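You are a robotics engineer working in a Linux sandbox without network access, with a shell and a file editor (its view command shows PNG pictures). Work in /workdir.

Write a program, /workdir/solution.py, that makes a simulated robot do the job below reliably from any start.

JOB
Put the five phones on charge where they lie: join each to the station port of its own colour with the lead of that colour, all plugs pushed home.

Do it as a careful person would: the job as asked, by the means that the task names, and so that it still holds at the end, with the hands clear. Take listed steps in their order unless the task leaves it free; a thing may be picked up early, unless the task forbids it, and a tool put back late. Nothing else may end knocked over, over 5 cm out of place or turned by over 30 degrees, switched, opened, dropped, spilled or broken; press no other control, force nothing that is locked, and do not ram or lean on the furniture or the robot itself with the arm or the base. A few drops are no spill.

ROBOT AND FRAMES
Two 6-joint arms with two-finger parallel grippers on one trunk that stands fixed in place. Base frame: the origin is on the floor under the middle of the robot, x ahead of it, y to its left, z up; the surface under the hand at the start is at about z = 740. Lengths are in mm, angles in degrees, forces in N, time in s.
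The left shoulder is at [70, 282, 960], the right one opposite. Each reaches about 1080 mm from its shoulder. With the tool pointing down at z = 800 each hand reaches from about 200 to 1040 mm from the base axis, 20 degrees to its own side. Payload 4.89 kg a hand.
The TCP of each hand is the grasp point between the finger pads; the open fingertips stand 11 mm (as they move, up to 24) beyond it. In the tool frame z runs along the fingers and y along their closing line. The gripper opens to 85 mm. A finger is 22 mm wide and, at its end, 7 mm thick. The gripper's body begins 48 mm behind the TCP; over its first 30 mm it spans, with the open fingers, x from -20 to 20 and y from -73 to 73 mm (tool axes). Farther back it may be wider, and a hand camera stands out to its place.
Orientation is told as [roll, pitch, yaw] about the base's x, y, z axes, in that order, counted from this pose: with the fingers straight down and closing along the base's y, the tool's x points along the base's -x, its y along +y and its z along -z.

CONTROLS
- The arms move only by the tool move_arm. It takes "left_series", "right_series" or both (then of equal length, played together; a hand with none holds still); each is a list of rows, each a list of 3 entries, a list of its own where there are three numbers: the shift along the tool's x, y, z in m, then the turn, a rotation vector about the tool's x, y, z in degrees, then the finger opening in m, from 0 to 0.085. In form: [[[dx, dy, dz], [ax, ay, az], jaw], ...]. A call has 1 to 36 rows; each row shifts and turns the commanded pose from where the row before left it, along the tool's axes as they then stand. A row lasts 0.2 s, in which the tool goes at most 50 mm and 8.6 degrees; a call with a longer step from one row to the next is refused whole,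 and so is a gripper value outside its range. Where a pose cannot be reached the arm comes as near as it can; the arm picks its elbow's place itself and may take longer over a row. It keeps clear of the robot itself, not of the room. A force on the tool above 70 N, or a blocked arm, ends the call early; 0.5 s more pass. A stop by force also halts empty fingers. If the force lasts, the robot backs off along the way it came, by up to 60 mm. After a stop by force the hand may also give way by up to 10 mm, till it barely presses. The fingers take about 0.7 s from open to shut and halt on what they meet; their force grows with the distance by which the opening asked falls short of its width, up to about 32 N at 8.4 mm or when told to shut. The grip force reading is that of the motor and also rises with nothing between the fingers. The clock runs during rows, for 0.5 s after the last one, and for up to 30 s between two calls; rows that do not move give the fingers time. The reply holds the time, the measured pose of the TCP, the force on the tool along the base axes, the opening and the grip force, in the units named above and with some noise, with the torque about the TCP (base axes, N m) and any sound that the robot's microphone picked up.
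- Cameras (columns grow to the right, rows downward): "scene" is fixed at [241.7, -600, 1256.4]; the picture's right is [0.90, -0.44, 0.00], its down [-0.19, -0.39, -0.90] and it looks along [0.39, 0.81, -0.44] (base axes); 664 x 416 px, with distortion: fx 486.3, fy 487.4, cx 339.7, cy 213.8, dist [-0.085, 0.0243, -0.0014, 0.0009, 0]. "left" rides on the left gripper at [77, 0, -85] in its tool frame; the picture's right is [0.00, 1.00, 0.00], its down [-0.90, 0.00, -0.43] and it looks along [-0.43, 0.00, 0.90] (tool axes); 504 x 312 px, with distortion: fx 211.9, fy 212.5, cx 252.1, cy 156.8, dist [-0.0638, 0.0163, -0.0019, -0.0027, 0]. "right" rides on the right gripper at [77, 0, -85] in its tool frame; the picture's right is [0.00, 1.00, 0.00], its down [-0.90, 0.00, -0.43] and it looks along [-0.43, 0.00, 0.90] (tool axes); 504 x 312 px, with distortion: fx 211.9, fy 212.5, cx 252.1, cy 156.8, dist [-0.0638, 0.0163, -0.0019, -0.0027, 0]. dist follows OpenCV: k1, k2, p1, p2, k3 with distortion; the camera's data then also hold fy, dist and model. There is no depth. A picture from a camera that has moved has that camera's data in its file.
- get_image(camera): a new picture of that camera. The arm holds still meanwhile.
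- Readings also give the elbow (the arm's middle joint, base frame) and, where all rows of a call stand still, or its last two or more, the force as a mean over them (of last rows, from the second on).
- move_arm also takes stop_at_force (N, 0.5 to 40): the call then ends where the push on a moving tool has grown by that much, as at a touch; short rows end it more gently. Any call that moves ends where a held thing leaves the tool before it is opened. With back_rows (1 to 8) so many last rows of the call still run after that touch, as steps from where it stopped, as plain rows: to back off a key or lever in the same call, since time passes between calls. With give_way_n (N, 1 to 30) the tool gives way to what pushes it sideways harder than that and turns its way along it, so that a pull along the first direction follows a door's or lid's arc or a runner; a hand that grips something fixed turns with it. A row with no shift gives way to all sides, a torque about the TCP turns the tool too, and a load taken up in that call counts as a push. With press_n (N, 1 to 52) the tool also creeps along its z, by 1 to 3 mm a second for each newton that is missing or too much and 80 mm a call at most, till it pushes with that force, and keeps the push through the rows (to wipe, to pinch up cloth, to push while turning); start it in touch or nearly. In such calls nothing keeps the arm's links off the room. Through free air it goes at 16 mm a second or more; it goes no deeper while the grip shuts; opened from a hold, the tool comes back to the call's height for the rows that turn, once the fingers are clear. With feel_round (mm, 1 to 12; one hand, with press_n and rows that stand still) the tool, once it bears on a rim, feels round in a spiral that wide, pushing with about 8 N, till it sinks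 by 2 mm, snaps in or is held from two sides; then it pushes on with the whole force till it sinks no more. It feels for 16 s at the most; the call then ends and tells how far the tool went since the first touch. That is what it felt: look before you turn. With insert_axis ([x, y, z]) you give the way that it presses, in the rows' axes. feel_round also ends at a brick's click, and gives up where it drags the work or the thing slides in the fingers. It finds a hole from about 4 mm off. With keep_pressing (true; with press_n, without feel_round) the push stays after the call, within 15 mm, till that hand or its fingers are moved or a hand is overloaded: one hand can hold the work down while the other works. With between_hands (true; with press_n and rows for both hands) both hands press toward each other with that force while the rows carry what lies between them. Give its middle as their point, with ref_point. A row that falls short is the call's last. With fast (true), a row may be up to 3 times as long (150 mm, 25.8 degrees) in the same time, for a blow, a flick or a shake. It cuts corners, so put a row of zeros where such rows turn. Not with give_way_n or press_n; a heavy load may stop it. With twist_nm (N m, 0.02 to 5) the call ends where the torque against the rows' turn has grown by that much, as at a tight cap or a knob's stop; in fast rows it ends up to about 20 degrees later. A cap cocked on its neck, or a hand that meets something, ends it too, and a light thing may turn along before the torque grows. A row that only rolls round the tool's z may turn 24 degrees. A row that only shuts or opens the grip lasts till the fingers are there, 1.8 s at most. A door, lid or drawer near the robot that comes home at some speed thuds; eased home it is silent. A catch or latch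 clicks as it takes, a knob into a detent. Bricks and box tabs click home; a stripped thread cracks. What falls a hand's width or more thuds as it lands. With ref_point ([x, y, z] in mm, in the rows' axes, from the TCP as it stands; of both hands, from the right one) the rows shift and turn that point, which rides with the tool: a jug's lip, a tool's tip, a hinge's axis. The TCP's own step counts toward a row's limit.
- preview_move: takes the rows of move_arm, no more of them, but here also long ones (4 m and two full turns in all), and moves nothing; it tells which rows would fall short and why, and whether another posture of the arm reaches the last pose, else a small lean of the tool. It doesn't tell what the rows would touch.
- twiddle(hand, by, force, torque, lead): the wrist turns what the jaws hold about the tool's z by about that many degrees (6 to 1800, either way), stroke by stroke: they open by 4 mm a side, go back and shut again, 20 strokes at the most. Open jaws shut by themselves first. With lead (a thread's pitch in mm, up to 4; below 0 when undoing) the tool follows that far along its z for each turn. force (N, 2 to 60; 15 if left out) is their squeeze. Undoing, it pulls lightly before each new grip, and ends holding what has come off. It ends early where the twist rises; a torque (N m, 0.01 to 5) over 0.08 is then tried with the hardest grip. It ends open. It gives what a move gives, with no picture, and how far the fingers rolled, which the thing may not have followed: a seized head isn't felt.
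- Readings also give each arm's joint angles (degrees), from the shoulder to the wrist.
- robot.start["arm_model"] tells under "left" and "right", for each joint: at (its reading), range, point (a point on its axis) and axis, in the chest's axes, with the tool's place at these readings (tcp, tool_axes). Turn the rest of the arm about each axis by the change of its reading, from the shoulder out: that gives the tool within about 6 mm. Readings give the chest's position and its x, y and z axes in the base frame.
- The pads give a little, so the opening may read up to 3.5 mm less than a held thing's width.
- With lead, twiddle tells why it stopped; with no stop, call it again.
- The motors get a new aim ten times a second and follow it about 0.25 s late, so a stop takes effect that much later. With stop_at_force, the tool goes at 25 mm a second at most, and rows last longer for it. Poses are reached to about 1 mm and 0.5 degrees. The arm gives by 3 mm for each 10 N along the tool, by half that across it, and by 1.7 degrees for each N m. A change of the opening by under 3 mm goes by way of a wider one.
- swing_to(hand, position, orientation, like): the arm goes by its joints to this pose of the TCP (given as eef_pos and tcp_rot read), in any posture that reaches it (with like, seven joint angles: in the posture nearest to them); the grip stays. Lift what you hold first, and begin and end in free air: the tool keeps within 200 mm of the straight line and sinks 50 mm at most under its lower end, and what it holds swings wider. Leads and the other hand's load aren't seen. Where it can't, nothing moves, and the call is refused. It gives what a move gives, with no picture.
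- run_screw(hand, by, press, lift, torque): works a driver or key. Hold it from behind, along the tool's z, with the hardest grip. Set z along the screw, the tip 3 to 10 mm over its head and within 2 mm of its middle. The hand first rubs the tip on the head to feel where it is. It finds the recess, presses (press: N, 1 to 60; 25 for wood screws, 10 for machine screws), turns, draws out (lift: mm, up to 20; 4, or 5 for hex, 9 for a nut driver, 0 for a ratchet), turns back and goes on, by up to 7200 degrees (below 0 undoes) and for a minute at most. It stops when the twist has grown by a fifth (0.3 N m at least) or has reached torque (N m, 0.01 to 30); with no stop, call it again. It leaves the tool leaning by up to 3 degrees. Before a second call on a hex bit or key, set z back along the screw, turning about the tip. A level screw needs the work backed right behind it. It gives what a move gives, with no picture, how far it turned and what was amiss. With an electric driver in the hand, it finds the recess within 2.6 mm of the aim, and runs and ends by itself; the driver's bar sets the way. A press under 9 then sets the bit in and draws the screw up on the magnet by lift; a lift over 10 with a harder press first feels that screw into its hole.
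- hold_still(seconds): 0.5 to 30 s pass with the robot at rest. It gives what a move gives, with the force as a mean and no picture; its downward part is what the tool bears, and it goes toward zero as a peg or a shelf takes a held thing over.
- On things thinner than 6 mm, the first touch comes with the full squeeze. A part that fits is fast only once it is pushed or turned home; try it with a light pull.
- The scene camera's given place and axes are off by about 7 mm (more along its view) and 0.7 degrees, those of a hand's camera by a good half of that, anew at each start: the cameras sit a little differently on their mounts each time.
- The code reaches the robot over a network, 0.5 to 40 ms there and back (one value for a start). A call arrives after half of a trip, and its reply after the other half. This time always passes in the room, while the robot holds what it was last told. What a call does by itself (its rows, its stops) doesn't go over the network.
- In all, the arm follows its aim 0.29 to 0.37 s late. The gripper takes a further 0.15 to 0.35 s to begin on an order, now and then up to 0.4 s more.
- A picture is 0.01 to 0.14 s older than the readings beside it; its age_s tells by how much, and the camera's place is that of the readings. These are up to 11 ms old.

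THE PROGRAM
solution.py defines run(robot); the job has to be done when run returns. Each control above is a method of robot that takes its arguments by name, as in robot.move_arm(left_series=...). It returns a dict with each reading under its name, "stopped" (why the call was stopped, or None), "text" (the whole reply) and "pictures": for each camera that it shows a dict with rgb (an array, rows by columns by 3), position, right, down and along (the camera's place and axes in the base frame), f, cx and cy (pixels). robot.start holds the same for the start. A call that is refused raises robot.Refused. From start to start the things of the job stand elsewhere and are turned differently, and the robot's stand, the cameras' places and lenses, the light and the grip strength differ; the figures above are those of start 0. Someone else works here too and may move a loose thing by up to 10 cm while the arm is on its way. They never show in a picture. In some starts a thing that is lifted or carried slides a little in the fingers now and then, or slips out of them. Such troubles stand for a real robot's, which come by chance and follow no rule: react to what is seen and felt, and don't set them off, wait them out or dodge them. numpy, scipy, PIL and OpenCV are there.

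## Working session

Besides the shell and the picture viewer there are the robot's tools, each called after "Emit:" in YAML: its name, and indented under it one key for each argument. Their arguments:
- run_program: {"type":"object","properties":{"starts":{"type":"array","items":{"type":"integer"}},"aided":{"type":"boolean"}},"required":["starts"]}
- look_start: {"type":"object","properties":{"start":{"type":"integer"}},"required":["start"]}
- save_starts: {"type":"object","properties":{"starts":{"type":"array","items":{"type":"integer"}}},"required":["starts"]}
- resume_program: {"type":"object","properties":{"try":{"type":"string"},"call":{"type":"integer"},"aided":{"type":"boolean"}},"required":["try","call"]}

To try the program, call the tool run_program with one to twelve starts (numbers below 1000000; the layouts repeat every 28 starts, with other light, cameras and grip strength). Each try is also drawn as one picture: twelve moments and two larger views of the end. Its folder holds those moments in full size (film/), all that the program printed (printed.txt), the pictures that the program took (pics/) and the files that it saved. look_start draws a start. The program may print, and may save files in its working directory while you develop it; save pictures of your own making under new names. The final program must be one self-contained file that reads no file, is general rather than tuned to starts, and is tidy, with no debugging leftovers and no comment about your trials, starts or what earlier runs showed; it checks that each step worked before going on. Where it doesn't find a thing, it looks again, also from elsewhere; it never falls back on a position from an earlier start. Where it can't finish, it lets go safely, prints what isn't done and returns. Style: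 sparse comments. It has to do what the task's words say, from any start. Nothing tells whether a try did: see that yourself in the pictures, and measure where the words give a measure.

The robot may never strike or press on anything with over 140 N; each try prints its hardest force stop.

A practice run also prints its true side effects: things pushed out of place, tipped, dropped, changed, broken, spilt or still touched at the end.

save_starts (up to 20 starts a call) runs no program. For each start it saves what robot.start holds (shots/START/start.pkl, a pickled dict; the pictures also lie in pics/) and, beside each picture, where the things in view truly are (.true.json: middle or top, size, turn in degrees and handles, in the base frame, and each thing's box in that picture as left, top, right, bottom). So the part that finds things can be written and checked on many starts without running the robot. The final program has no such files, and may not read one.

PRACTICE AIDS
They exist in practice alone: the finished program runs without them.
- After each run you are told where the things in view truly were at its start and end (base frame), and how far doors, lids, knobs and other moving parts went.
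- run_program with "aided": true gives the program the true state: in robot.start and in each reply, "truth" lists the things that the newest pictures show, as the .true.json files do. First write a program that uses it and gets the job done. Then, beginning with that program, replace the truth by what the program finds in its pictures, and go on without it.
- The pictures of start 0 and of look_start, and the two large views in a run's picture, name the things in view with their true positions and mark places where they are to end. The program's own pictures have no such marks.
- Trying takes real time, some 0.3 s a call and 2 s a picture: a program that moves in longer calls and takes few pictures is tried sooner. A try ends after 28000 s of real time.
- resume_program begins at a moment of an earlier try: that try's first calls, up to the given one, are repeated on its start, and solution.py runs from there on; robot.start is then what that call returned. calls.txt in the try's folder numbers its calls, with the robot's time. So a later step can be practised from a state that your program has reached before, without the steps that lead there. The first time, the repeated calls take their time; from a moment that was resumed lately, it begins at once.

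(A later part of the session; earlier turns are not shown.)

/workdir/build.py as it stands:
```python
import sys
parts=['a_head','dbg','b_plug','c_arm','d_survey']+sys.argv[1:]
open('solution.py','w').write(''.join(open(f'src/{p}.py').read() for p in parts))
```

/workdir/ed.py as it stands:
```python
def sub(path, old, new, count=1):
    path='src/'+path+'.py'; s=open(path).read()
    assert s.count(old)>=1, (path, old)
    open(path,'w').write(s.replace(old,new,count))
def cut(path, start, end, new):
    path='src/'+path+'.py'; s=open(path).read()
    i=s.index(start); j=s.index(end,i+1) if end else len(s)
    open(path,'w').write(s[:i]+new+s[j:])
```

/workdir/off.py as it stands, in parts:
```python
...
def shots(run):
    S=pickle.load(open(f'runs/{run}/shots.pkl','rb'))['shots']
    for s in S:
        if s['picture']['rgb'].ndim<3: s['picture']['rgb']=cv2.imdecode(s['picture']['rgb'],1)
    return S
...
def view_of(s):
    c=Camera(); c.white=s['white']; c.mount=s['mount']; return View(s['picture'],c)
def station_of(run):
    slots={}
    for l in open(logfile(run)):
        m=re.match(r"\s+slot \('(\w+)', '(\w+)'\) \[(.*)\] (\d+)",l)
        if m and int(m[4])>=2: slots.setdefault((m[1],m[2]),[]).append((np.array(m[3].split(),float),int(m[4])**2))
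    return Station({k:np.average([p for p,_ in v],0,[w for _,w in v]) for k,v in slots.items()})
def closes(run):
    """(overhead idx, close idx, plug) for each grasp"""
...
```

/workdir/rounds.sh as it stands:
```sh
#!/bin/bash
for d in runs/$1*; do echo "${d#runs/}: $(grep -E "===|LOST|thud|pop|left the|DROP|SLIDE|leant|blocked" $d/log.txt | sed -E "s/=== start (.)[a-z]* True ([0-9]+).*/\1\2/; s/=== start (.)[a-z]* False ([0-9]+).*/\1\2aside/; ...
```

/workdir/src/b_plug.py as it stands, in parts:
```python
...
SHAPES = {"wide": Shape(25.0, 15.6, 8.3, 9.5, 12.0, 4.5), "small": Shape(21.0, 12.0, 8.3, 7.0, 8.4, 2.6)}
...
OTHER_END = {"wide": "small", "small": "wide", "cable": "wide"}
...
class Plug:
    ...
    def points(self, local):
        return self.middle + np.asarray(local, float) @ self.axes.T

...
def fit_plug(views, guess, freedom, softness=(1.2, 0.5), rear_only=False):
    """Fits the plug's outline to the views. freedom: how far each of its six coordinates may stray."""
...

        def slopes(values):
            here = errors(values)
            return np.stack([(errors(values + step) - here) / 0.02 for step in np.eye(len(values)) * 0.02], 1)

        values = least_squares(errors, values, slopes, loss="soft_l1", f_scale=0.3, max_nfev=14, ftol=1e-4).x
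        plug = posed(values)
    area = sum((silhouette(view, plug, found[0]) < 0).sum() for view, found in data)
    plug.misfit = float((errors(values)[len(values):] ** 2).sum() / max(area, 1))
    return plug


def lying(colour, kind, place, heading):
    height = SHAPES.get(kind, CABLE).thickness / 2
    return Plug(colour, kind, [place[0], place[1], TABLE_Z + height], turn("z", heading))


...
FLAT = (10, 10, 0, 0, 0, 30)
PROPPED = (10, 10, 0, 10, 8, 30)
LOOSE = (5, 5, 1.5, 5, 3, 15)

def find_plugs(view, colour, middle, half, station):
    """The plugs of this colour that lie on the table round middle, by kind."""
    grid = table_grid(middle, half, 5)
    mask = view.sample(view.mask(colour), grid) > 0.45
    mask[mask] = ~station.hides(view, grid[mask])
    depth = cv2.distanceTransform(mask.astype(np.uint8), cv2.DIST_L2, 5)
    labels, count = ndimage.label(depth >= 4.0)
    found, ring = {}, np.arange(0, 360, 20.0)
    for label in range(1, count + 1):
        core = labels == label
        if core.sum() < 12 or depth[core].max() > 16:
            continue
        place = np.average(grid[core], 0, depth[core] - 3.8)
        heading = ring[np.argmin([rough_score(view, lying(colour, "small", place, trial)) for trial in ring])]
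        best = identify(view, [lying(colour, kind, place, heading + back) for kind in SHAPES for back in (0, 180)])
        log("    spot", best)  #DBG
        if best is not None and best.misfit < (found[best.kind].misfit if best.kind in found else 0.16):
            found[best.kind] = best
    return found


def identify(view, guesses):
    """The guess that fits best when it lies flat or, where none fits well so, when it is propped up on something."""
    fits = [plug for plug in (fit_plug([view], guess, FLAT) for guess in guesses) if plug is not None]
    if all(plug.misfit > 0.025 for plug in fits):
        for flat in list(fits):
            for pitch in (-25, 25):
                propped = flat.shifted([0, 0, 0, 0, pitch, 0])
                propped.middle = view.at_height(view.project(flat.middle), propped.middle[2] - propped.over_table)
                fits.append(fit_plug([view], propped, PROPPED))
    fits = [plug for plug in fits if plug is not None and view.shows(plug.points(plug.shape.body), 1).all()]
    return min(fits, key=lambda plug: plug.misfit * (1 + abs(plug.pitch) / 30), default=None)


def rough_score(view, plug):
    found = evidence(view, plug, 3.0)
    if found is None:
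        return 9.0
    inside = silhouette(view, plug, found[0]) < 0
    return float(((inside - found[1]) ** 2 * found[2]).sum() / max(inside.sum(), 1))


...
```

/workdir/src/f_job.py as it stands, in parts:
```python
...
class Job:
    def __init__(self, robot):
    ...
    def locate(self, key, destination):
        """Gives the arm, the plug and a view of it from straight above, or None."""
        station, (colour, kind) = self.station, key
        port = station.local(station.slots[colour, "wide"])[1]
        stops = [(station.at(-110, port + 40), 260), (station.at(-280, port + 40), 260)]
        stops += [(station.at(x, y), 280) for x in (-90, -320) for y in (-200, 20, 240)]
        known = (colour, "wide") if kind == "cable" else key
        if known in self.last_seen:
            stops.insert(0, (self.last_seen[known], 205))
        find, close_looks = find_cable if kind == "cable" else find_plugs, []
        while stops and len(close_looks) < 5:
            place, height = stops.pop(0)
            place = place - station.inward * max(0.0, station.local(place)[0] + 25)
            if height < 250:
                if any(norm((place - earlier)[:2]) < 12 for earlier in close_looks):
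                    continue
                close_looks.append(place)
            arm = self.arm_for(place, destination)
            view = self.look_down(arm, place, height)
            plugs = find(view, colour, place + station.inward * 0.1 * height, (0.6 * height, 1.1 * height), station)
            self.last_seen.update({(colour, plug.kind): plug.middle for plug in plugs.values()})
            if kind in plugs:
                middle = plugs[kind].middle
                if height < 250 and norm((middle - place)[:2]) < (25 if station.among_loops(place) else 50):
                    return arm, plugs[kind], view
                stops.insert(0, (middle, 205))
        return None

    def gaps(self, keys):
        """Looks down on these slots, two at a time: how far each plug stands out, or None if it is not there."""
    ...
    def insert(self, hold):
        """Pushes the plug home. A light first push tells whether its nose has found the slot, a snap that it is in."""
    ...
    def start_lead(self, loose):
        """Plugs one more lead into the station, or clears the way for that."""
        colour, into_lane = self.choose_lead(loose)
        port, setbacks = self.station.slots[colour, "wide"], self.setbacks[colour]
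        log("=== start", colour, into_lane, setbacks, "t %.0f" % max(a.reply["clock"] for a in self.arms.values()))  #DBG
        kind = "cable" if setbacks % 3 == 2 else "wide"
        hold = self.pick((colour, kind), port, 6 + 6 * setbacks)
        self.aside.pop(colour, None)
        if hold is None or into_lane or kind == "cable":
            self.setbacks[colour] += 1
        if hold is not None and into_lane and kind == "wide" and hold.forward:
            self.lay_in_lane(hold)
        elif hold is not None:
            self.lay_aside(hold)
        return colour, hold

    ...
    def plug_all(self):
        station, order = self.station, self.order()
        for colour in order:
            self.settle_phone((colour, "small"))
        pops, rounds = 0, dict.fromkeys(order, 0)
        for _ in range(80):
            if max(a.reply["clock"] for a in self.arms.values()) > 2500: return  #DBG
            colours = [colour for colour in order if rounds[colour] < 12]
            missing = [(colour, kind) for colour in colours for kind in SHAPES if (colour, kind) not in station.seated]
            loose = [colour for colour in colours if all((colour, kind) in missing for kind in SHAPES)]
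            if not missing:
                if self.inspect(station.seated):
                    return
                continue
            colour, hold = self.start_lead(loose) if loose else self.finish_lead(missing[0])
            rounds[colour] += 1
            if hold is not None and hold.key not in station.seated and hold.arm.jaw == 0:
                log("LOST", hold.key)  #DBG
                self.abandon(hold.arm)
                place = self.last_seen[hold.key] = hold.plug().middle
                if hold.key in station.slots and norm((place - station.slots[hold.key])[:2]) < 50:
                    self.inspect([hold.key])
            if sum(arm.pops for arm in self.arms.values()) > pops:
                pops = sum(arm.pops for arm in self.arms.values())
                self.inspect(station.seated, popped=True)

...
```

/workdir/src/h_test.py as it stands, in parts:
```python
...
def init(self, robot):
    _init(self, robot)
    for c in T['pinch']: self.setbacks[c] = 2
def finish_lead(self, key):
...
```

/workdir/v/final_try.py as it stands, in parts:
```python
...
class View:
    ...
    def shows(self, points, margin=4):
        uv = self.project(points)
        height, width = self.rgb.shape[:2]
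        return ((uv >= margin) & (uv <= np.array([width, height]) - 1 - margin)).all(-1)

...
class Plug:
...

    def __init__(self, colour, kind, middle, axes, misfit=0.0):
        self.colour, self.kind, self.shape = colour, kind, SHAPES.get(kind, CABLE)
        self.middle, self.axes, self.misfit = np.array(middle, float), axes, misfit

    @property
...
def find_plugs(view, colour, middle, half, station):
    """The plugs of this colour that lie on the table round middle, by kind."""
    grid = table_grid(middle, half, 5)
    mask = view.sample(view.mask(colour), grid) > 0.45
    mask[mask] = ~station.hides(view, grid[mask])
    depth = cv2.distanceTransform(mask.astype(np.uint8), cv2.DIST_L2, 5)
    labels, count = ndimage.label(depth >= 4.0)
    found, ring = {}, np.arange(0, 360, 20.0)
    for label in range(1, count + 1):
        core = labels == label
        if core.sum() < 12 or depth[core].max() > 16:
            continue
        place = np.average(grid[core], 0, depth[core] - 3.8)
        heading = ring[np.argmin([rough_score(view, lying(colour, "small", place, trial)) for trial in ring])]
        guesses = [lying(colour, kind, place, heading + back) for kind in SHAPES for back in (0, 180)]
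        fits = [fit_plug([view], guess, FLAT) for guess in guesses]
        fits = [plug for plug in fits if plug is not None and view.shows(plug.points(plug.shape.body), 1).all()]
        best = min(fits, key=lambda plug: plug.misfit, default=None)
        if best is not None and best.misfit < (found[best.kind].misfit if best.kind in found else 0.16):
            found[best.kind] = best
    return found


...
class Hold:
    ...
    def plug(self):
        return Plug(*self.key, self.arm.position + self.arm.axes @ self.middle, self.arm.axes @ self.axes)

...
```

View /workdir/v/a.png

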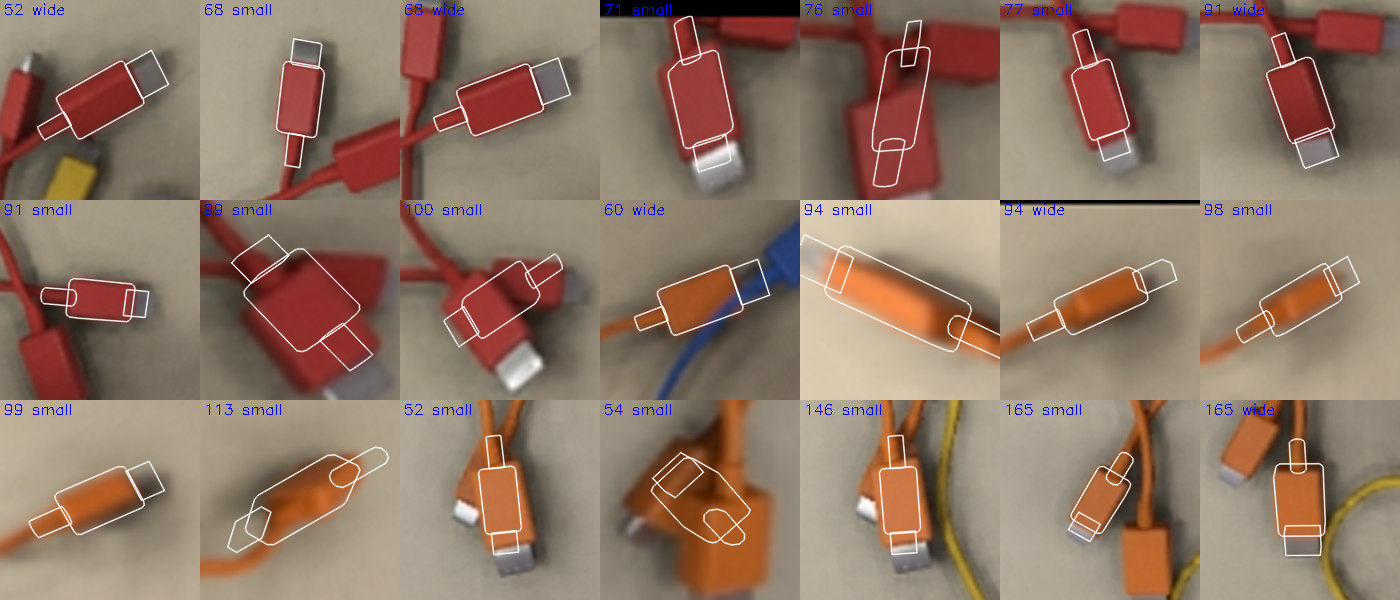

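```bash
cd /workdir; python3 - <<'E'
from ed import *
cut('b_plug','def identify(','def rough_score(','')
sub('b_plug','PROPPED = (10, 10, 0, 10, 8, 30)\n','')
sub('b_plug','''        best = identify(view, [lying(colour, kind, place, heading + back) for kind in SHAPES for back in (0, 180)])
''','''        guesses = [lying(colour, kind, place, heading + back) for kind in SHAPES for back in (0, 180)]
        fits = [fit_plug([view], guess, FLAT) for guess in guesses]
        fits = [plug for plug in fits if plug is not None and view.shows(plug.points(plug.shape.body), 1).all()]
        best = min(fits, key=lambda plug: plug.misfit, default=None)
''')
sub('b_plug','''    plug.misfit = float(''','''    plug.bias = values[-1]  #DBG
    plug.misfit = float(''')
E
python3 build.py e_grasp f_job; cat > t9.py <<'E'
from off import *
from multiprocessing import Pool
def one(run):
    S=shots(run); st=station_of(run); out=[]
    for o,c,p in closes(run):
        if p.kind=='cable': continue
        v=view_of(S[o]); q=fit_plug([v],p,FLAT); r=fit_plug([v,view_of(S[c])],p,LOOSE)
        w=fit_plug([v],lying(p.colour,OTHER_END[p.kind],p.middle,p.heading),FLAT)
        out.append((p.kind=='wide',q.bias,q.misfit,r.bias,r.misfit,w.bias,w.misfit))
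    return out
if __name__=='__main__':
    R=np.array(sum(Pool(4).map(one,[d[5:] for d in sorted(glob.glob('runs/013*'))]),[]))
    for k in (0,1): print(k,np.percentile(R[R[:,0]==k][:,1:],[0,5,50,95,100],axis=0).round(3))
    for run,col,idx in (('017_start14','red',[52,71,77,91,99,100]),('014_start9','orange',[52,54,146])):
        S=shots(run); st=station_of(run)
        for i in idx:
            v=view_of(S[i]); h=v.origin[2]-740; place=v.origin*[1,1,0]+[0,0,740]
            f=find_plugs(v,col,place+st.inward*0.1*h,(0.6*h,1.1*h),st)
            print(i,[(p,round(p.bias,2)) for p in f.values()])
E
python3 t9.py
```

```text
0 [[-0.14  0.01 -0.16  0.01 -1.92  0.06]
 [-0.09  0.01 -0.13  0.01 -1.9   0.07]
 [ 0.12  0.01  0.04  0.02 -1.58  0.07]
 [ 0.49  0.02  0.43  0.04 -1.11  0.08]
 [ 0.64  0.02  0.54  0.05 -0.99  0.09]]
1 [[ 0.    0.01 -0.08  0.01  1.76  0.04]
 [ 0.03  0.01 -0.06  0.01  1.99  0.07]
 [ 0.17  0.01  0.15  0.01  2.18  0.07]
 [ 0.49  0.01  0.43  0.02  2.57  0.09]
 [ 0.54  0.02  0.52  0.04  2.78  0.09]]
52 [(<red wide [450.  303.9 744.2] h118.8 p0.0 r0.0 m0.030>, np.float64(0.35))]
71 [(<red small [457.5 306.1 744.2] h17.9 p0.0 r0.0 m0.046>, np.float64(1.89))]
77 [(<red small [458.5 304.9 744.2] h18.2 p0.0 r0.0 m0.049>, np.float64(1.71))]
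91 [(<red wide [459.7 305.2 744.2] h21.0 p0.0 r0.0 m0.051>, np.float64(0.55)), (<red small [437.4 319.6 744.2] h86.1 p0.0 r0.0 m0.059>, np.float64(0.31))]
99 [(<red small [441.1 314.7 744.2] h55.0 p0.0 r0.0 m0.041>, np.float64(3.09))]
100 [(<red small [437.  309.  744.2] h-57.1 p0.0 r0.0 m0.016>, np.float64(3.91))]
52 [(<orange small [638.6 250.  744.2] h6.6 p0.0 r0.0 m0.043>, np.float64(4.82))]
54 [(<orange small [636.2 252.1 744.2] h-129.8 p0.0 r0.0 m0.058>, np.float64(3.48))]
146 [(<orange small [640.1 249.  744.2] h4.3 p0.0 r0.0 m0.045>, np.float64(4.43))]
```

```bash
cd /workdir; python3 - <<'E'
from ed import *
sub('b_plug','''    plug.bias = values[-1]  #DBG
''','''    plug.swelling = float(values[-1])
''')
sub('b_plug','''    def __init__(self, colour, kind, middle, axes, misfit=0.0):''','''    def __init__(self, colour, kind, middle, axes):''')
sub('b_plug','''        self.middle, self.axes, self.misfit = np.array(middle, float), axes, misfit
''','''        self.middle, self.axes = np.array(middle, float), axes
        self.misfit = self.swelling = 0.0

    @property
    def doubt(self):
        """The misfit of its outline, and more if that had to swell or shrink (in pixels) to fit."""
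        return self.misfit + 0.02 * (self.swelling - 0.2) ** 2
''')
sub('b_plug','best = min(fits, key=lambda plug: plug.misfit, default=None)','best = min(fits, key=lambda plug: plug.doubt, default=None)')
sub('b_plug','if best is not None and best.misfit < (found[best.kind].misfit if best.kind in found else 0.16):','if best is not None and best.doubt < (found[best.kind].doubt if best.kind in found else 0.18):')
cut('f_job','''        known = (colour, "wide") if kind''','''            place, height = stops.pop(0)''','''        ends = [(colour, end) for end in (kind, "wide", "cable", "small") if (colour, end) not in station.seated]
        stops = [(self.last_seen[end], 205) for end in ends if end in self.last_seen] + stops
        find, close_looks = find_cable if kind == "cable" else find_plugs, []
        while stops and len(close_looks) < 8:
''')
sub('f_job','''                stops.insert(0, (middle, 205))
''','''                stops.insert(0, (middle, 205))
            elif height > 250:
                stops = [(plug.middle, 205) for plug in plugs.values()] + stops
''')
sub('f_job','''        kind = "cable" if setbacks % 3 == 2 else "wide"
''','''        # Where the wide plug is hard to take, the lead is straightened out by its small plug or its cable.
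        kind = ("cable", "wide", "small", "wide")[setbacks % 4] if setbacks else "wide"
''')
sub('f_job','if hold is None or into_lane or kind == "cable":','if hold is None or into_lane or kind != "wide":')
sub('f_job','rounds[colour] < 12','rounds[colour] < 16')
sub('h_test',"self.setbacks[c] = 2","self.setbacks[c] = int(T['rng'].choice([2, 2, 4]))")
E
sed -i 's/\.bias/.swelling/g' t9.py; python3 final.py v/final_try.py; python3 build.py e_grasp f_job h_test; cat > t10.py <<'E'
from off import *
for run,col,idx in (('017_start14','red',[52,71,77,91,99,100]),('014_start9','orange',[52,54,146]),('017_start19','orange',[60,94,98,99,113])):
    S=shots(run); st=station_of(run)
    for i in idx:
        v=view_of(S[i]); h=v.origin[2]-740; place=v.origin*[1,1,0]+[0,0,740]
        f=find_plugs(v,col,place+st.inward*0.1*h,(0.6*h,1.1*h),st)
        print(i,[(p,round(p.doubt,2)) for p in f.values()])
E
python3 t10.py; sed -n '/def locate/,/return None/p' src/f_job.py
```

```text
unused ['run', '__init__', '_']
undefined []
1393 lines; long: []
52 [(<red wide [450.  303.9 744.2] h118.8 p0.0 r0.0 m0.030>, 0.03)]
71 [(<red wide [457.5 306.  744.2] h20.6 p0.0 r0.0 m0.067>, 0.07)]
77 [(<red wide [458.5 304.8 744.2] h20.3 p0.0 r0.0 m0.075>, 0.08), (<red small [437.1 319.4 744.2] h87.8 p0.0 r0.0 m0.118>, 0.12)]
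91 [(<red wide [459.7 305.2 744.2] h21.0 p0.0 r0.0 m0.051>, 0.05), (<red small [437.4 319.6 744.2] h86.1 p0.0 r0.0 m0.059>, 0.06)]
99 [(<red wide [441.4 314.7 744.2] h54.0 p0.0 r0.0 m0.078>, 0.11)]
100 []
52 [(<orange wide [639.1 250.4 744.2] h13.0 p0.0 r0.0 m0.100>, 0.15)]
54 [(<orange wide [638.1 253.3 744.2] h38.7 p0.0 r0.0 m0.076>, 0.17)]
146 [(<orange wide [639.9 249.3 744.2] h11.2 p0.0 r0.0 m0.082>, 0.12)]
60 [(<orange wide [433.5 -27.4 744.2] h109.6 p0.0 r0.0 m0.110>, 0.11)]
94 [(<orange small [446.2 -61.5 744.2] h109.8 p0.0 r0.0 m0.109>, 0.12)]
98 [(<orange small [447.7 -59.2 744.2] h119.8 p0.0 r0.0 m0.061>, 0.08)]
99 [(<orange small [447.2 -63.2 744.2] h109.6 p0.0 r0.0 m0.120>, 0.13)]
113 [(<orange small [449.3 -55.4 744.2] h141.6 p0.0 r0.0 m0.118>, 0.13)]
    def locate(self, key, destination):
        """Gives the arm, the plug and a view of it from straight above, or None."""
        station, (colour, kind) = self.station, key
        port = station.local(station.slots[colour, "wide"])[1]
        stops = [(station.at(-110, port + 40), 260), (station.at(-280, port + 40), 260)]
        stops += [(station.at(x, y), 280) for x in (-90, -320) for y in (-200, 20, 240)]
        ends = [(colour, end) for end in (kind, "wide", "cable", "small") if (colour, end) not in station.seated]
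        stops = [(self.last_seen[end], 205) for end in ends if end in self.last_seen] + stops
        find, close_looks = find_cable if kind == "cable" else find_plugs, []
        while stops and len(close_looks) < 8:
            place, height = stops.pop(0)
            place = place - station.inward * max(0.0, station.local(place)[0] + 25)
            if height < 250:
                if any(norm((place - earlier)[:2]) < 12 for earlier in close_looks):
                    continue
                close_looks.append(place)
            arm = self.arm_for(place, destination)
            view = self.look_down(arm, place, height)
            plugs = find(view, colour, place + station.inward * 0.1 * height, (0.6 * height, 1.1 * height), station)
            self.last_seen.update({(colour, plug.kind): plug.middle for plug in plugs.values()})
            if kind in plugs:
                middle = plugs[kind].middle
                if height < 250 and norm((middle - place)[:2]) < (25 if station.among_loops(place) else 50):
                    return arm, plugs[kind], view
                stops.insert(0, (middle, 205))
            elif height > 250:
                stops = [(plug.middle, 205) for plug in plugs.values()] + stops
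        return None
```

```bash
cd /workdir; sed -i 's/def doubt(self)/def mismatch(self)/; s/plug\.doubt/plug.mismatch/; s/best\.doubt/best.mismatch/; s/\]\.doubt/].mismatch/' src/b_plug.py; grep -n "mismatch\|doubt" src/b_plug.py; python3 final.py v/final_try.py; python3 build.py e_grasp f_job h_test; python3 -c "import solution; print('ok')"
```

```text
35:    def mismatch(self):
170:        best = min(fits, key=lambda plug: plug.mismatch, default=None)
172:        if best is not None and best.mismatch < (found[best.kind].mismatch if best.kind in found else 0.18):
unused ['run', '__init__', '_']
undefined []
1393 lines; long: []
ok
```

Emit:
run_program:
  starts: [14,19,9,11,5,20]
  aided: true

```text
start 14: the program ran to its end; ended at 884 s after 471 calls; force stops 0; side effects: none; picture: runs/018_start14/film.png
truly, at the start (base frame, mm): red charging lead middle [688.0, 403.0, 742.0]; small red plug middle [781.0, 385.0, 744.0], turned -117.0 degrees; wide red plug middle [755.0, 337.0, 744.0], turned -117.0 degrees; green charging lead middle [625.0, 217.0, 742.0]; small green plug middle [719.0, 211.0, 744.0], turned -110.0 degrees; wide green plug middle [700.0, 161.0, 744.0], turned -110.0 degrees; yellow charging lead middle [688.0, 184.0, 744.0]; small yellow plug middle [775.0, 215.0, 744.0], turned -87.0 degrees; wide yellow plug middle [777.0, 161.0, 744.0], turned -87.0 degrees; orange charging lead middle [630.0, 42.0, 742.0]; small orange plug middle [716.0, 80.0, 744.0], turned -83.0 degrees; wide orange plug middle [722.0, 27.0, 744.0], turned -83.0 degrees; blue charging lead middle [629.0, -160.0, 742.0]; small blue plug middle [706.0, -107.0, 744.0], turned -71.0 degrees; wide blue plug middle [723.0, -158.0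, 744.0], turned -71.0 degrees; red cased phone middle [887.0, 354.0, 809.0], turned -90.0 degrees
truly, at the end (base frame, mm): red charging lead middle [727.0, 260.0, 771.0]; small red plug middle [798.0, 354.0, 809.0], turned -90.0 degrees; wide red plug middle [807.0, 168.0, 772.0], turned -90.0 degrees; green charging lead middle [717.0, 76.0, 767.0]; small green plug middle [798.0, 106.0, 809.0], turned -90.0 degrees; wide green plug middle [807.0, 44.0, 771.0], turned -90.0 degrees; yellow charging lead middle [731.0, 257.0, 768.0]; small yellow plug middle [798.0, 230.0, 809.0], turned -90.0 degrees; wide yellow plug middle [807.0, 292.0, 772.0], turned -90.0 degrees; orange charging lead middle [725.0, -113.0, 771.0]; small orange plug middle [798.0, -142.0, 809.0], turned -90.0 degrees; wide orange plug middle [807.0, -80.0, 772.0], turned -90.0 degrees; blue charging lead middle [755.0, -108.0, 769.0]; small blue plug middle [798.0, -18.0, 808.0], turned 90.0 degrees; wide blue plug middle [807.0, -204.0, 772.0], turned 90.0 degrees; purple phone body middle [713.0, -429.0, 754.0], turned -92.0 degrees
All five phones are on charge.

start 19: the program ran to its end; ended at 815 s after 431 calls; force stops 0; side effects: none; picture: runs/018_start19/film.png
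truly, at the start (base frame, mm): red charging lead middle [583.0, 297.0, 742.0]; small red plug middle [674.0, 321.0, 744.0], turned -91.0 degrees; wide red plug middle [672.0, 267.0, 744.0], turned -91.0 degrees; green charging lead middle [692.0, 164.0, 742.0]; small green plug middle [774.0, 212.0, 744.0], turned -76.0 degrees; wide green plug middle [786.0, 159.0, 744.0], turned -76.0 degrees; yellow charging lead middle [622.0, 32.0, 743.0]; small yellow plug middle [699.0, 86.0, 744.0], turned -71.0 degrees; wide yellow plug middle [715.0, 35.0, 745.0], turned -72.0 degrees; orange charging lead middle [702.0, 28.0, 742.0]; small orange plug middle [794.0, 6.0, 744.0], turned -120.0 degrees; wide orange plug middle [767.0, -40.0, 744.0], turned -120.0 degrees; blue charging lead middle [705.0, -138.0, 742.0]; small blue plug middle [799.0, -142.0, 744.0], turned -109.0 degrees; wide blue plug middle [781.0, -193.0, 744.0], turned -109.0 degrees; orange cased phone middle [887.0, -142.0, 809.0], turned -90.0 degrees
truly, at the end (base frame, mm): red charging lead middle [727.0, 261.0, 771.0]; small red plug middle [799.0, 354.0, 809.0], turned -90.0 degrees; wide red plug middle [807.0, 168.0, 772.0], turned -90.0 degrees; green charging lead middle [717.0, 72.0, 768.0]; small green plug middle [798.0, 106.0, 809.0], turned -90.0 degrees; wide green plug middle [807.0, 44.0, 772.0], turned -90.0 degrees; yellow charging lead middle [727.0, 260.0, 769.0]; small yellow plug middle [798.0, 230.0, 809.0], turned -90.0 degrees; wide yellow plug middle [807.0, 292.0, 772.0], turned -90.0 degrees; orange charging lead middle [728.0, -116.0, 768.0]; small orange plug middle [798.0, -142.0, 809.0], turned -90.0 degrees; wide orange plug middle [807.0, -80.0, 772.0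], turned -90.0 degrees; blue charging lead middle [726.0, -111.0, 772.0]; small blue plug middle [798.0, -18.0, 809.0], turned -90.0 degrees; wide blue plug middle [807.0, -204.0, 772.0], turned -90.0 degrees; purple phone body middle [713.0, -429.0, 754.0], turned -92.0 degrees
All five phones are on charge.

start 9: the program ran to its end; ended at 682 s after 362 calls; force stops 0; side effects: none; picture: runs/018_start9/film.png
truly, at the start (base frame, mm): red charging lead middle [617.0, 326.0, 742.0]; small red plug middle [712.0, 327.0, 744.0], turned -106.0 degrees; wide red plug middle [696.0, 275.0, 744.0], turned -106.0 degrees; green charging lead middle [575.0, 163.0, 742.0]; small green plug middle [660.0, 206.0, 744.0], turned -78.0 degrees; wide green plug middle [667.0, 152.0, 744.0], turned -79.0 degrees; yellow charging lead middle [654.0, 146.0, 744.0]; small yellow plug middle [739.0, 181.0, 744.0], turned -84.0 degrees; wide yellow plug middle [747.0, 129.0, 745.0], turned -85.0 degrees; orange charging lead middle [648.0, 96.0, 744.0]; small orange plug middle [740.0, 75.0, 744.0], turned -119.0 degrees; wide orange plug middle [713.0, 29.0, 744.0], turned -119.0 degrees; blue charging lead middle [619.0, -35.0, 742.0]; small blue plug middle [709.0, -62.0, 744.0], turned -123.0 degrees; wide blue plug middle [679.0, -107.0, 744.0], turned -123.0 degrees; red cased phone middle [838.0, 354.0, 809.0], turned -90.0 degrees
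truly, at the end (base frame, mm): red charging lead middle [675.0, 261.0, 776.0]; small red plug middle [749.0, 354.0, 809.0], turned -90.0 degrees; wide red plug middle [757.0, 168.0, 772.0], turned -90.0 degrees; green charging lead middle [667.0, 75.0, 768.0]; small green plug middle [748.0, 106.0, 809.0], turned -90.0 degrees; wide green plug middle [757.0, 44.0, 772.0], turned -90.0 degrees; yellow charging lead middle [684.0, 265.0, 776.0]; small yellow plug middle [748.0, 230.0, 809.0], turned 90.0 degrees; wide yellow plug middle [757.0, 292.0, 772.0], turned 90.0 degrees; orange charging lead middle [678.0, -119.0, 767.0]; small orange plug middle [748.0, -142.0, 808.0], turned -90.0 degrees; wide orange plug middle [757.0, -80.0, 772.0], turned -90.0 degrees; blue charging lead middle [676.0, -112.0, 773.0]; small blue plug middle [748.0, -18.0, 809.0], turned -90.0 degrees; wide blue plug middle [757.0, -204.0, 772.0], turned -90.0 degrees; purple phone body middle [663.0, -429.0, 754.0], turned -92.0 degrees
All five phones are on charge.

start 11: the program ran to its end; ended at 763 s after 395 calls; force stops 0; side effects: none; picture: runs/018_start11/film.png
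truly, at the start (base frame, mm): red charging lead middle [700.0, 309.0, 742.0]; small red plug middle [777.0, 363.0, 744.0], turned -71.0 degrees; wide red plug middle [794.0, 312.0, 744.0], turned -71.0 degrees; green charging lead middle [702.0, 212.0, 742.0]; small green plug middle [796.0, 219.0, 744.0], turned -103.0 degrees; wide green plug middle [784.0, 166.0, 744.0], turned -103.0 degrees; yellow charging lead middle [745.0, 41.0, 743.0]; small yellow plug middle [824.0, 90.0, 744.0], turned -76.0 degrees; wide yellow plug middle [839.0, 38.0, 744.0], turned -76.0 degrees; orange charging lead middle [707.0, -7.0, 743.0]; small orange plug middle [799.0, -20.0, 745.0], turned -115.0 degrees; wide orange plug middle [778.0, -68.0, 744.0], turned -114.0 degrees; blue charging lead middle [653.0, -175.0, 742.0]; small blue plug middle [739.0, -138.0, 744.0], turned -83.0 degrees; wide blue plug middle [745.0, -192.0, 744.0], turned -83.0 degrees
truly, at the end (base frame, mm): red charging lead middle [776.0, 260.0, 772.0]; small red plug middle [849.0, 353.0, 809.0], turned -90.0 degrees; wide red plug middle [857.0, 168.0, 772.0], turned -90.0 degrees; green charging lead middle [768.0, 74.0, 766.0]; small green plug middle [848.0, 105.0, 809.0], turned -90.0 degrees; wide green plug middle [857.0, 44.0, 772.0], turned -90.0 degrees; yellow charging lead middle [777.0, 258.0, 768.0]; small yellow plug middle [848.0, 229.0, 808.0], turned -90.0 degrees; wide yellow plug middle [857.0, 292.0, 772.0], turned -90.0 degrees; orange charging lead middle [778.0, -107.0, 767.0]; small orange plug middle [848.0, -142.0, 809.0], turned -90.0 degrees; wide orange plug middle [857.0, -80.0, 772.0], turned -90.0 degrees; blue charging lead middle [778.0, -111.0, 770.0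]; small blue plug middle [848.0, -18.0, 809.0], turned -89.0 degrees; wide blue plug middle [857.0, -204.0, 772.0], turned -90.0 degrees; purple phone body middle [763.0, -429.0, 754.0], turned -92.0 degrees
All five phones are on charge.

start 5: the program ran to its end; ended at 790 s after 420 calls; force stops 0; side effects: none; picture: runs/018_start5/film.png
truly, at the start (base frame, mm): red charging lead middle [600.0, 292.0, 742.0]; small red plug middle [683.0, 336.0, 744.0], turned -79.0 degrees; wide red plug middle [693.0, 283.0, 744.0], turned -79.0 degrees; green charging lead middle [638.0, 168.0, 742.0]; small green plug middle [729.0, 194.0, 744.0], turned -90.0 degrees; wide green plug middle [728.0, 140.0, 744.0], turned -90.0 degrees; yellow charging lead middle [575.0, 62.0, 742.0]; small yellow plug middle [655.0, 113.0, 744.0], turned -74.0 degrees; wide yellow plug middle [669.0, 61.0, 744.0], turned -74.0 degrees; orange charging lead middle [568.0, -8.0, 744.0]; small orange plug middle [660.0, -22.0, 744.0], turned -117.0 degrees; wide orange plug middle [639.0, -72.0, 744.0], turned -116.0 degrees; blue charging lead middle [634.0, -193.0, 742.0]; small blue plug middle [725.0, -167.0, 744.0], turned -90.0 degrees; wide blue plug middle [723.0, -221.0, 744.0], turned -90.0 degrees; orange cased phone middle [837.0, -142.0, 809.0], turned -90.0 degrees
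truly, at the end (base frame, mm): red charging lead middle [676.0, 261.0, 771.0]; small red plug middle [748.0, 354.0, 809.0], turned -90.0 degrees; wide red plug middle [757.0, 168.0, 771.0], turned -91.0 degrees; green charging lead middle [667.0, 74.0, 767.0]; small green plug middle [748.0, 106.0, 809.0], turned -90.0 degrees; wide green plug middle [757.0, 44.0, 772.0], turned -90.0 degrees; yellow charging lead middle [677.0, 256.0, 768.0]; small yellow plug middle [748.0, 230.0, 809.0], turned -90.0 degrees; wide yellow plug middle [757.0, 292.0, 772.0], turned -90.0 degrees; orange charging lead middle [677.0, -113.0, 768.0]; small orange plug middle [748.0, -142.0, 809.0], turned -90.0 degrees; wide orange plug middle [757.0, -80.0, 772.0], turned -90.0 degrees; blue charging lead middle [676.0, -111.0, 772.0]; small blue plug middle [748.0, -18.0, 809.0], turned -90.0 degrees; wide blue plug middle [757.0, -204.0, 772.0], turned -90.0 degrees; purple phone body middle [663.0, -429.0, 754.0], turned -92.0 degrees
All five phones are on charge.

start 20: the program ran to its end; ended at 614 s after 332 calls; force stops 0; side effects: none; picture: runs/018_start20/film.png
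truly, at the start (base frame, mm): red charging lead middle [620.0, 326.0, 742.0]; small red plug middle [714.0, 329.0, 744.0], turned -104.0 degrees; wide red plug middle [700.0, 277.0, 744.0], turned -104.0 degrees; green charging lead middle [631.0, 149.0, 742.0]; small green plug middle [713.0, 196.0, 744.0], turned -77.0 degrees; wide green plug middle [724.0, 143.0, 744.0], turned -77.0 degrees; yellow charging lead middle [669.0, 50.0, 742.0]; small yellow plug middle [760.0, 75.0, 744.0], turned -91.0 degrees; wide yellow plug middle [758.0, 21.0, 744.0], turned -91.0 degrees; orange charging lead middle [699.0, -58.0, 742.0]; small orange plug middle [785.0, -21.0, 744.0], turned -83.0 degrees; wide orange plug middle [791.0, -75.0, 744.0], turned -83.0 degrees; blue charging lead middle [671.0, -186.0, 742.0]; small blue plug middle [763.0, -170.0, 744.0], turned -96.0 degrees; wide blue plug middle [757.0, -223.0, 744.0], turned -96.0 degrees; orange cased phone middle [887.0, -142.0, 809.0], turned -90.0 degrees
truly, at the end (base frame, mm): red charging lead middle [726.0, 259.0, 773.0]; small red plug middle [798.0, 353.0, 809.0], turned -88.0 degrees; wide red plug middle [807.0, 168.0, 772.0], turned -90.0 degrees; green charging lead middle [717.0, 71.0, 767.0]; small green plug middle [798.0, 106.0, 809.0], turned -90.0 degrees; wide green plug middle [807.0, 44.0, 772.0], turned -90.0 degrees; yellow charging lead middle [727.0, 260.0, 769.0]; small yellow plug middle [798.0, 231.0, 810.0], turned -92.0 degrees; wide yellow plug middle [807.0, 292.0, 772.0], turned -90.0 degrees; orange charging lead middle [727.0, -111.0, 769.0]; small orange plug middle [798.0, -142.0, 809.0], turned -90.0 degrees; wide orange plug middle [807.0, -80.0, 772.0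], turned -90.0 degrees; blue charging lead middle [726.0, -112.0, 773.0]; small blue plug middle [798.0, -18.0, 809.0], turned -90.0 degrees; wide blue plug middle [807.0, -204.0, 772.0], turned -90.0 degrees; purple phone body middle [713.0, -429.0, 754.0], turned -92.0 degrees
All five phones are on charge.
```

```bash
cd /workdir; ./rounds.sh 018; grep -l "Traceback" runs/018*/printed.txt; cp -r src src_018; python3 build.py e_grasp f_job; python3 -c "import solution; print('ok')"; grep -c "dev only" solution.py
```

```text
018_start11: b0 [DROP] [thud] [LOST] g0aside r0 b1 o0 [SLIDE] b2 y2 g0 g1 [DROP] [thud] [LOST] g2 g3 y3 b3 Ys0 Rs0 Gs0 Os0 [SLIDE] Bs0 
018_start14: b0 [DROP] [thud] [LOST] o0 b1 r0aside b2 y2 g0 r0 b3 y3 [DROP] [thud] [LOST] b4 y4 y5 b5 Ys0 [SLIDE] Rs0 Gs0 Os0 [SLIDE] Bs0 Bs1 
018_start19: g0aside r0 [DROP] [thud] [LOST] y0 r1 [DROP] [LOST] o0aside b2 o0 r2 g0 [thud] g1 [SLIDE] r3 b3 Ys0 Rs0 Gs0 [SLIDE] Gs1 Os0 [SLIDE] Bs0 
018_start20: b0 o0 g0aside r0 y2 g0 g1 [SLIDE] y3 [DROP] [thud] [LOST] y4 [DROP] [thud] [LOST] y5 Ys0 Rs0 [SLIDE] Gs0 Os0 Bs0 [SLIDE] 
018_start5: b0 [DROP] [LOST] g0aside o0aside [DROP] [thud] [LOST] b1 [thud] [LOST] o0aside y0aside o0 g0 b2 r2 y0 [SLIDE] b3 r3 [SLIDE] Ys0 Rs0 Gs0 Os0 Bs0 
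018_start9: b0 [SLIDE] r0aside y0 [DROP] [thud] [LOST] y1 o4 g0 [DROP] [thud] [LOST] g1 r0 o5 Ys0 Rs0 Gs0 [SLIDE] Gs1 Os0 [SLIDE] Bs0 
ok
0
```

```bash
cd /workdir && ls && python3 build.py e_grasp f_job && python3 -c "import solution; print('ok')" && wc -l solution.py && cat final.py && cat rounds.sh
```

```text
base0.py
brief.sh
build.py
colstat.py
ed.py
final.py
geo0.py
ins.py
m1.pkl
mont.py
off.py
pics
rounds.sh
runs
shots
shots.py
show.py
solution.py
src
src_011
src_012
src_013
src_018
start0
t1.py
t10.py
t2.py
t3.py
t4.py
t5.py
t6.py
t7.py
t8.py
t9.py
v
wall.py
ok
1432 solution.py
import ast,re,collections,sys
parts=['a_head','b_plug','c_arm','d_survey','e_grasp','f_job']
text=''.join(open(f'src/{p}.py').read() for p in parts)
text='\n'.join(l for l in text.split('\n') if '#DBG' not in l)
text=re.sub(r'\n{4,}','\n\n\n',text).rstrip()+'\n'
out=sys.argv[1] if len(sys.argv)>1 else 'solution.py'
open(out,'w').write(text)
tree=ast.parse(text)
use=collections.Counter(); defs=collections.Counter()
for n in ast.walk(tree):
    if isinstance(n,ast.Name): (use if isinstance(n.ctx,ast.Load) else defs)[n.id]+=1
    elif isinstance(n,ast.Attribute): (use if isinstance(n.ctx,ast.Load) else defs)[n.attr]+=1
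    elif isinstance(n,(ast.FunctionDef,ast.ClassDef)): defs[n.name]+=1
    elif isinstance(n,ast.arg): defs[n.arg]+=1
    elif isinstance(n,ast.alias): defs[(n.asname or n.name)]+=1
print('unused',[d for d in defs if not use[d]])
import builtins
for f in ast.walk(tree):
    if isinstance(f,ast.FunctionDef):
        st={n.id for n in ast.walk(f) if isinstance(n,ast.Name) and isinstance(n.ctx,ast.Store)}|{a.arg for a in f.args.args}
        ld={n.id for n in ast.walk(f) if isinstance(n,ast.Name) and isinstance(n.ctx,ast.Load)}
        if st-ld-{'_','self'}: print('unused in',f.name,st-ld-{'_','self'})
names={n.id for n in ast.walk(tree) if isinstance(n,ast.Name) and isinstance(n.ctx,ast.Load)}
print('undefined',[n for n in names if not defs[n] and not hasattr(builtins,n) and n!='trouble'])
print(len(text.split('\n')),'lines; long:',[(i+1,len(l)) for i,l in enumerate(text.split('\n')) if len(l)>120])
#!/bin/bash
for d in runs/$1*; do echo "${d#runs/}: $(grep -E "===|LOST|thud|pop|left the|DROP|SLIDE|leant|blocked" $d/log.txt | sed -E "s/=== start (.)[a-z]* True ([0-9]+).*/\1\2/; s/=== start (.)[a-z]* False ([0-9]+).*/\1\2aside/; s/=== finish \('(.)[a-z]*', '(.)[a-z]*'\) ([0-9]+).*/\U\1\E\2\3/; s/.*(thud|pop|LOST|left the|DROP|SLIDE|leant|blocked).*/[\1]/" | tr '\n' ' ')"; done
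```

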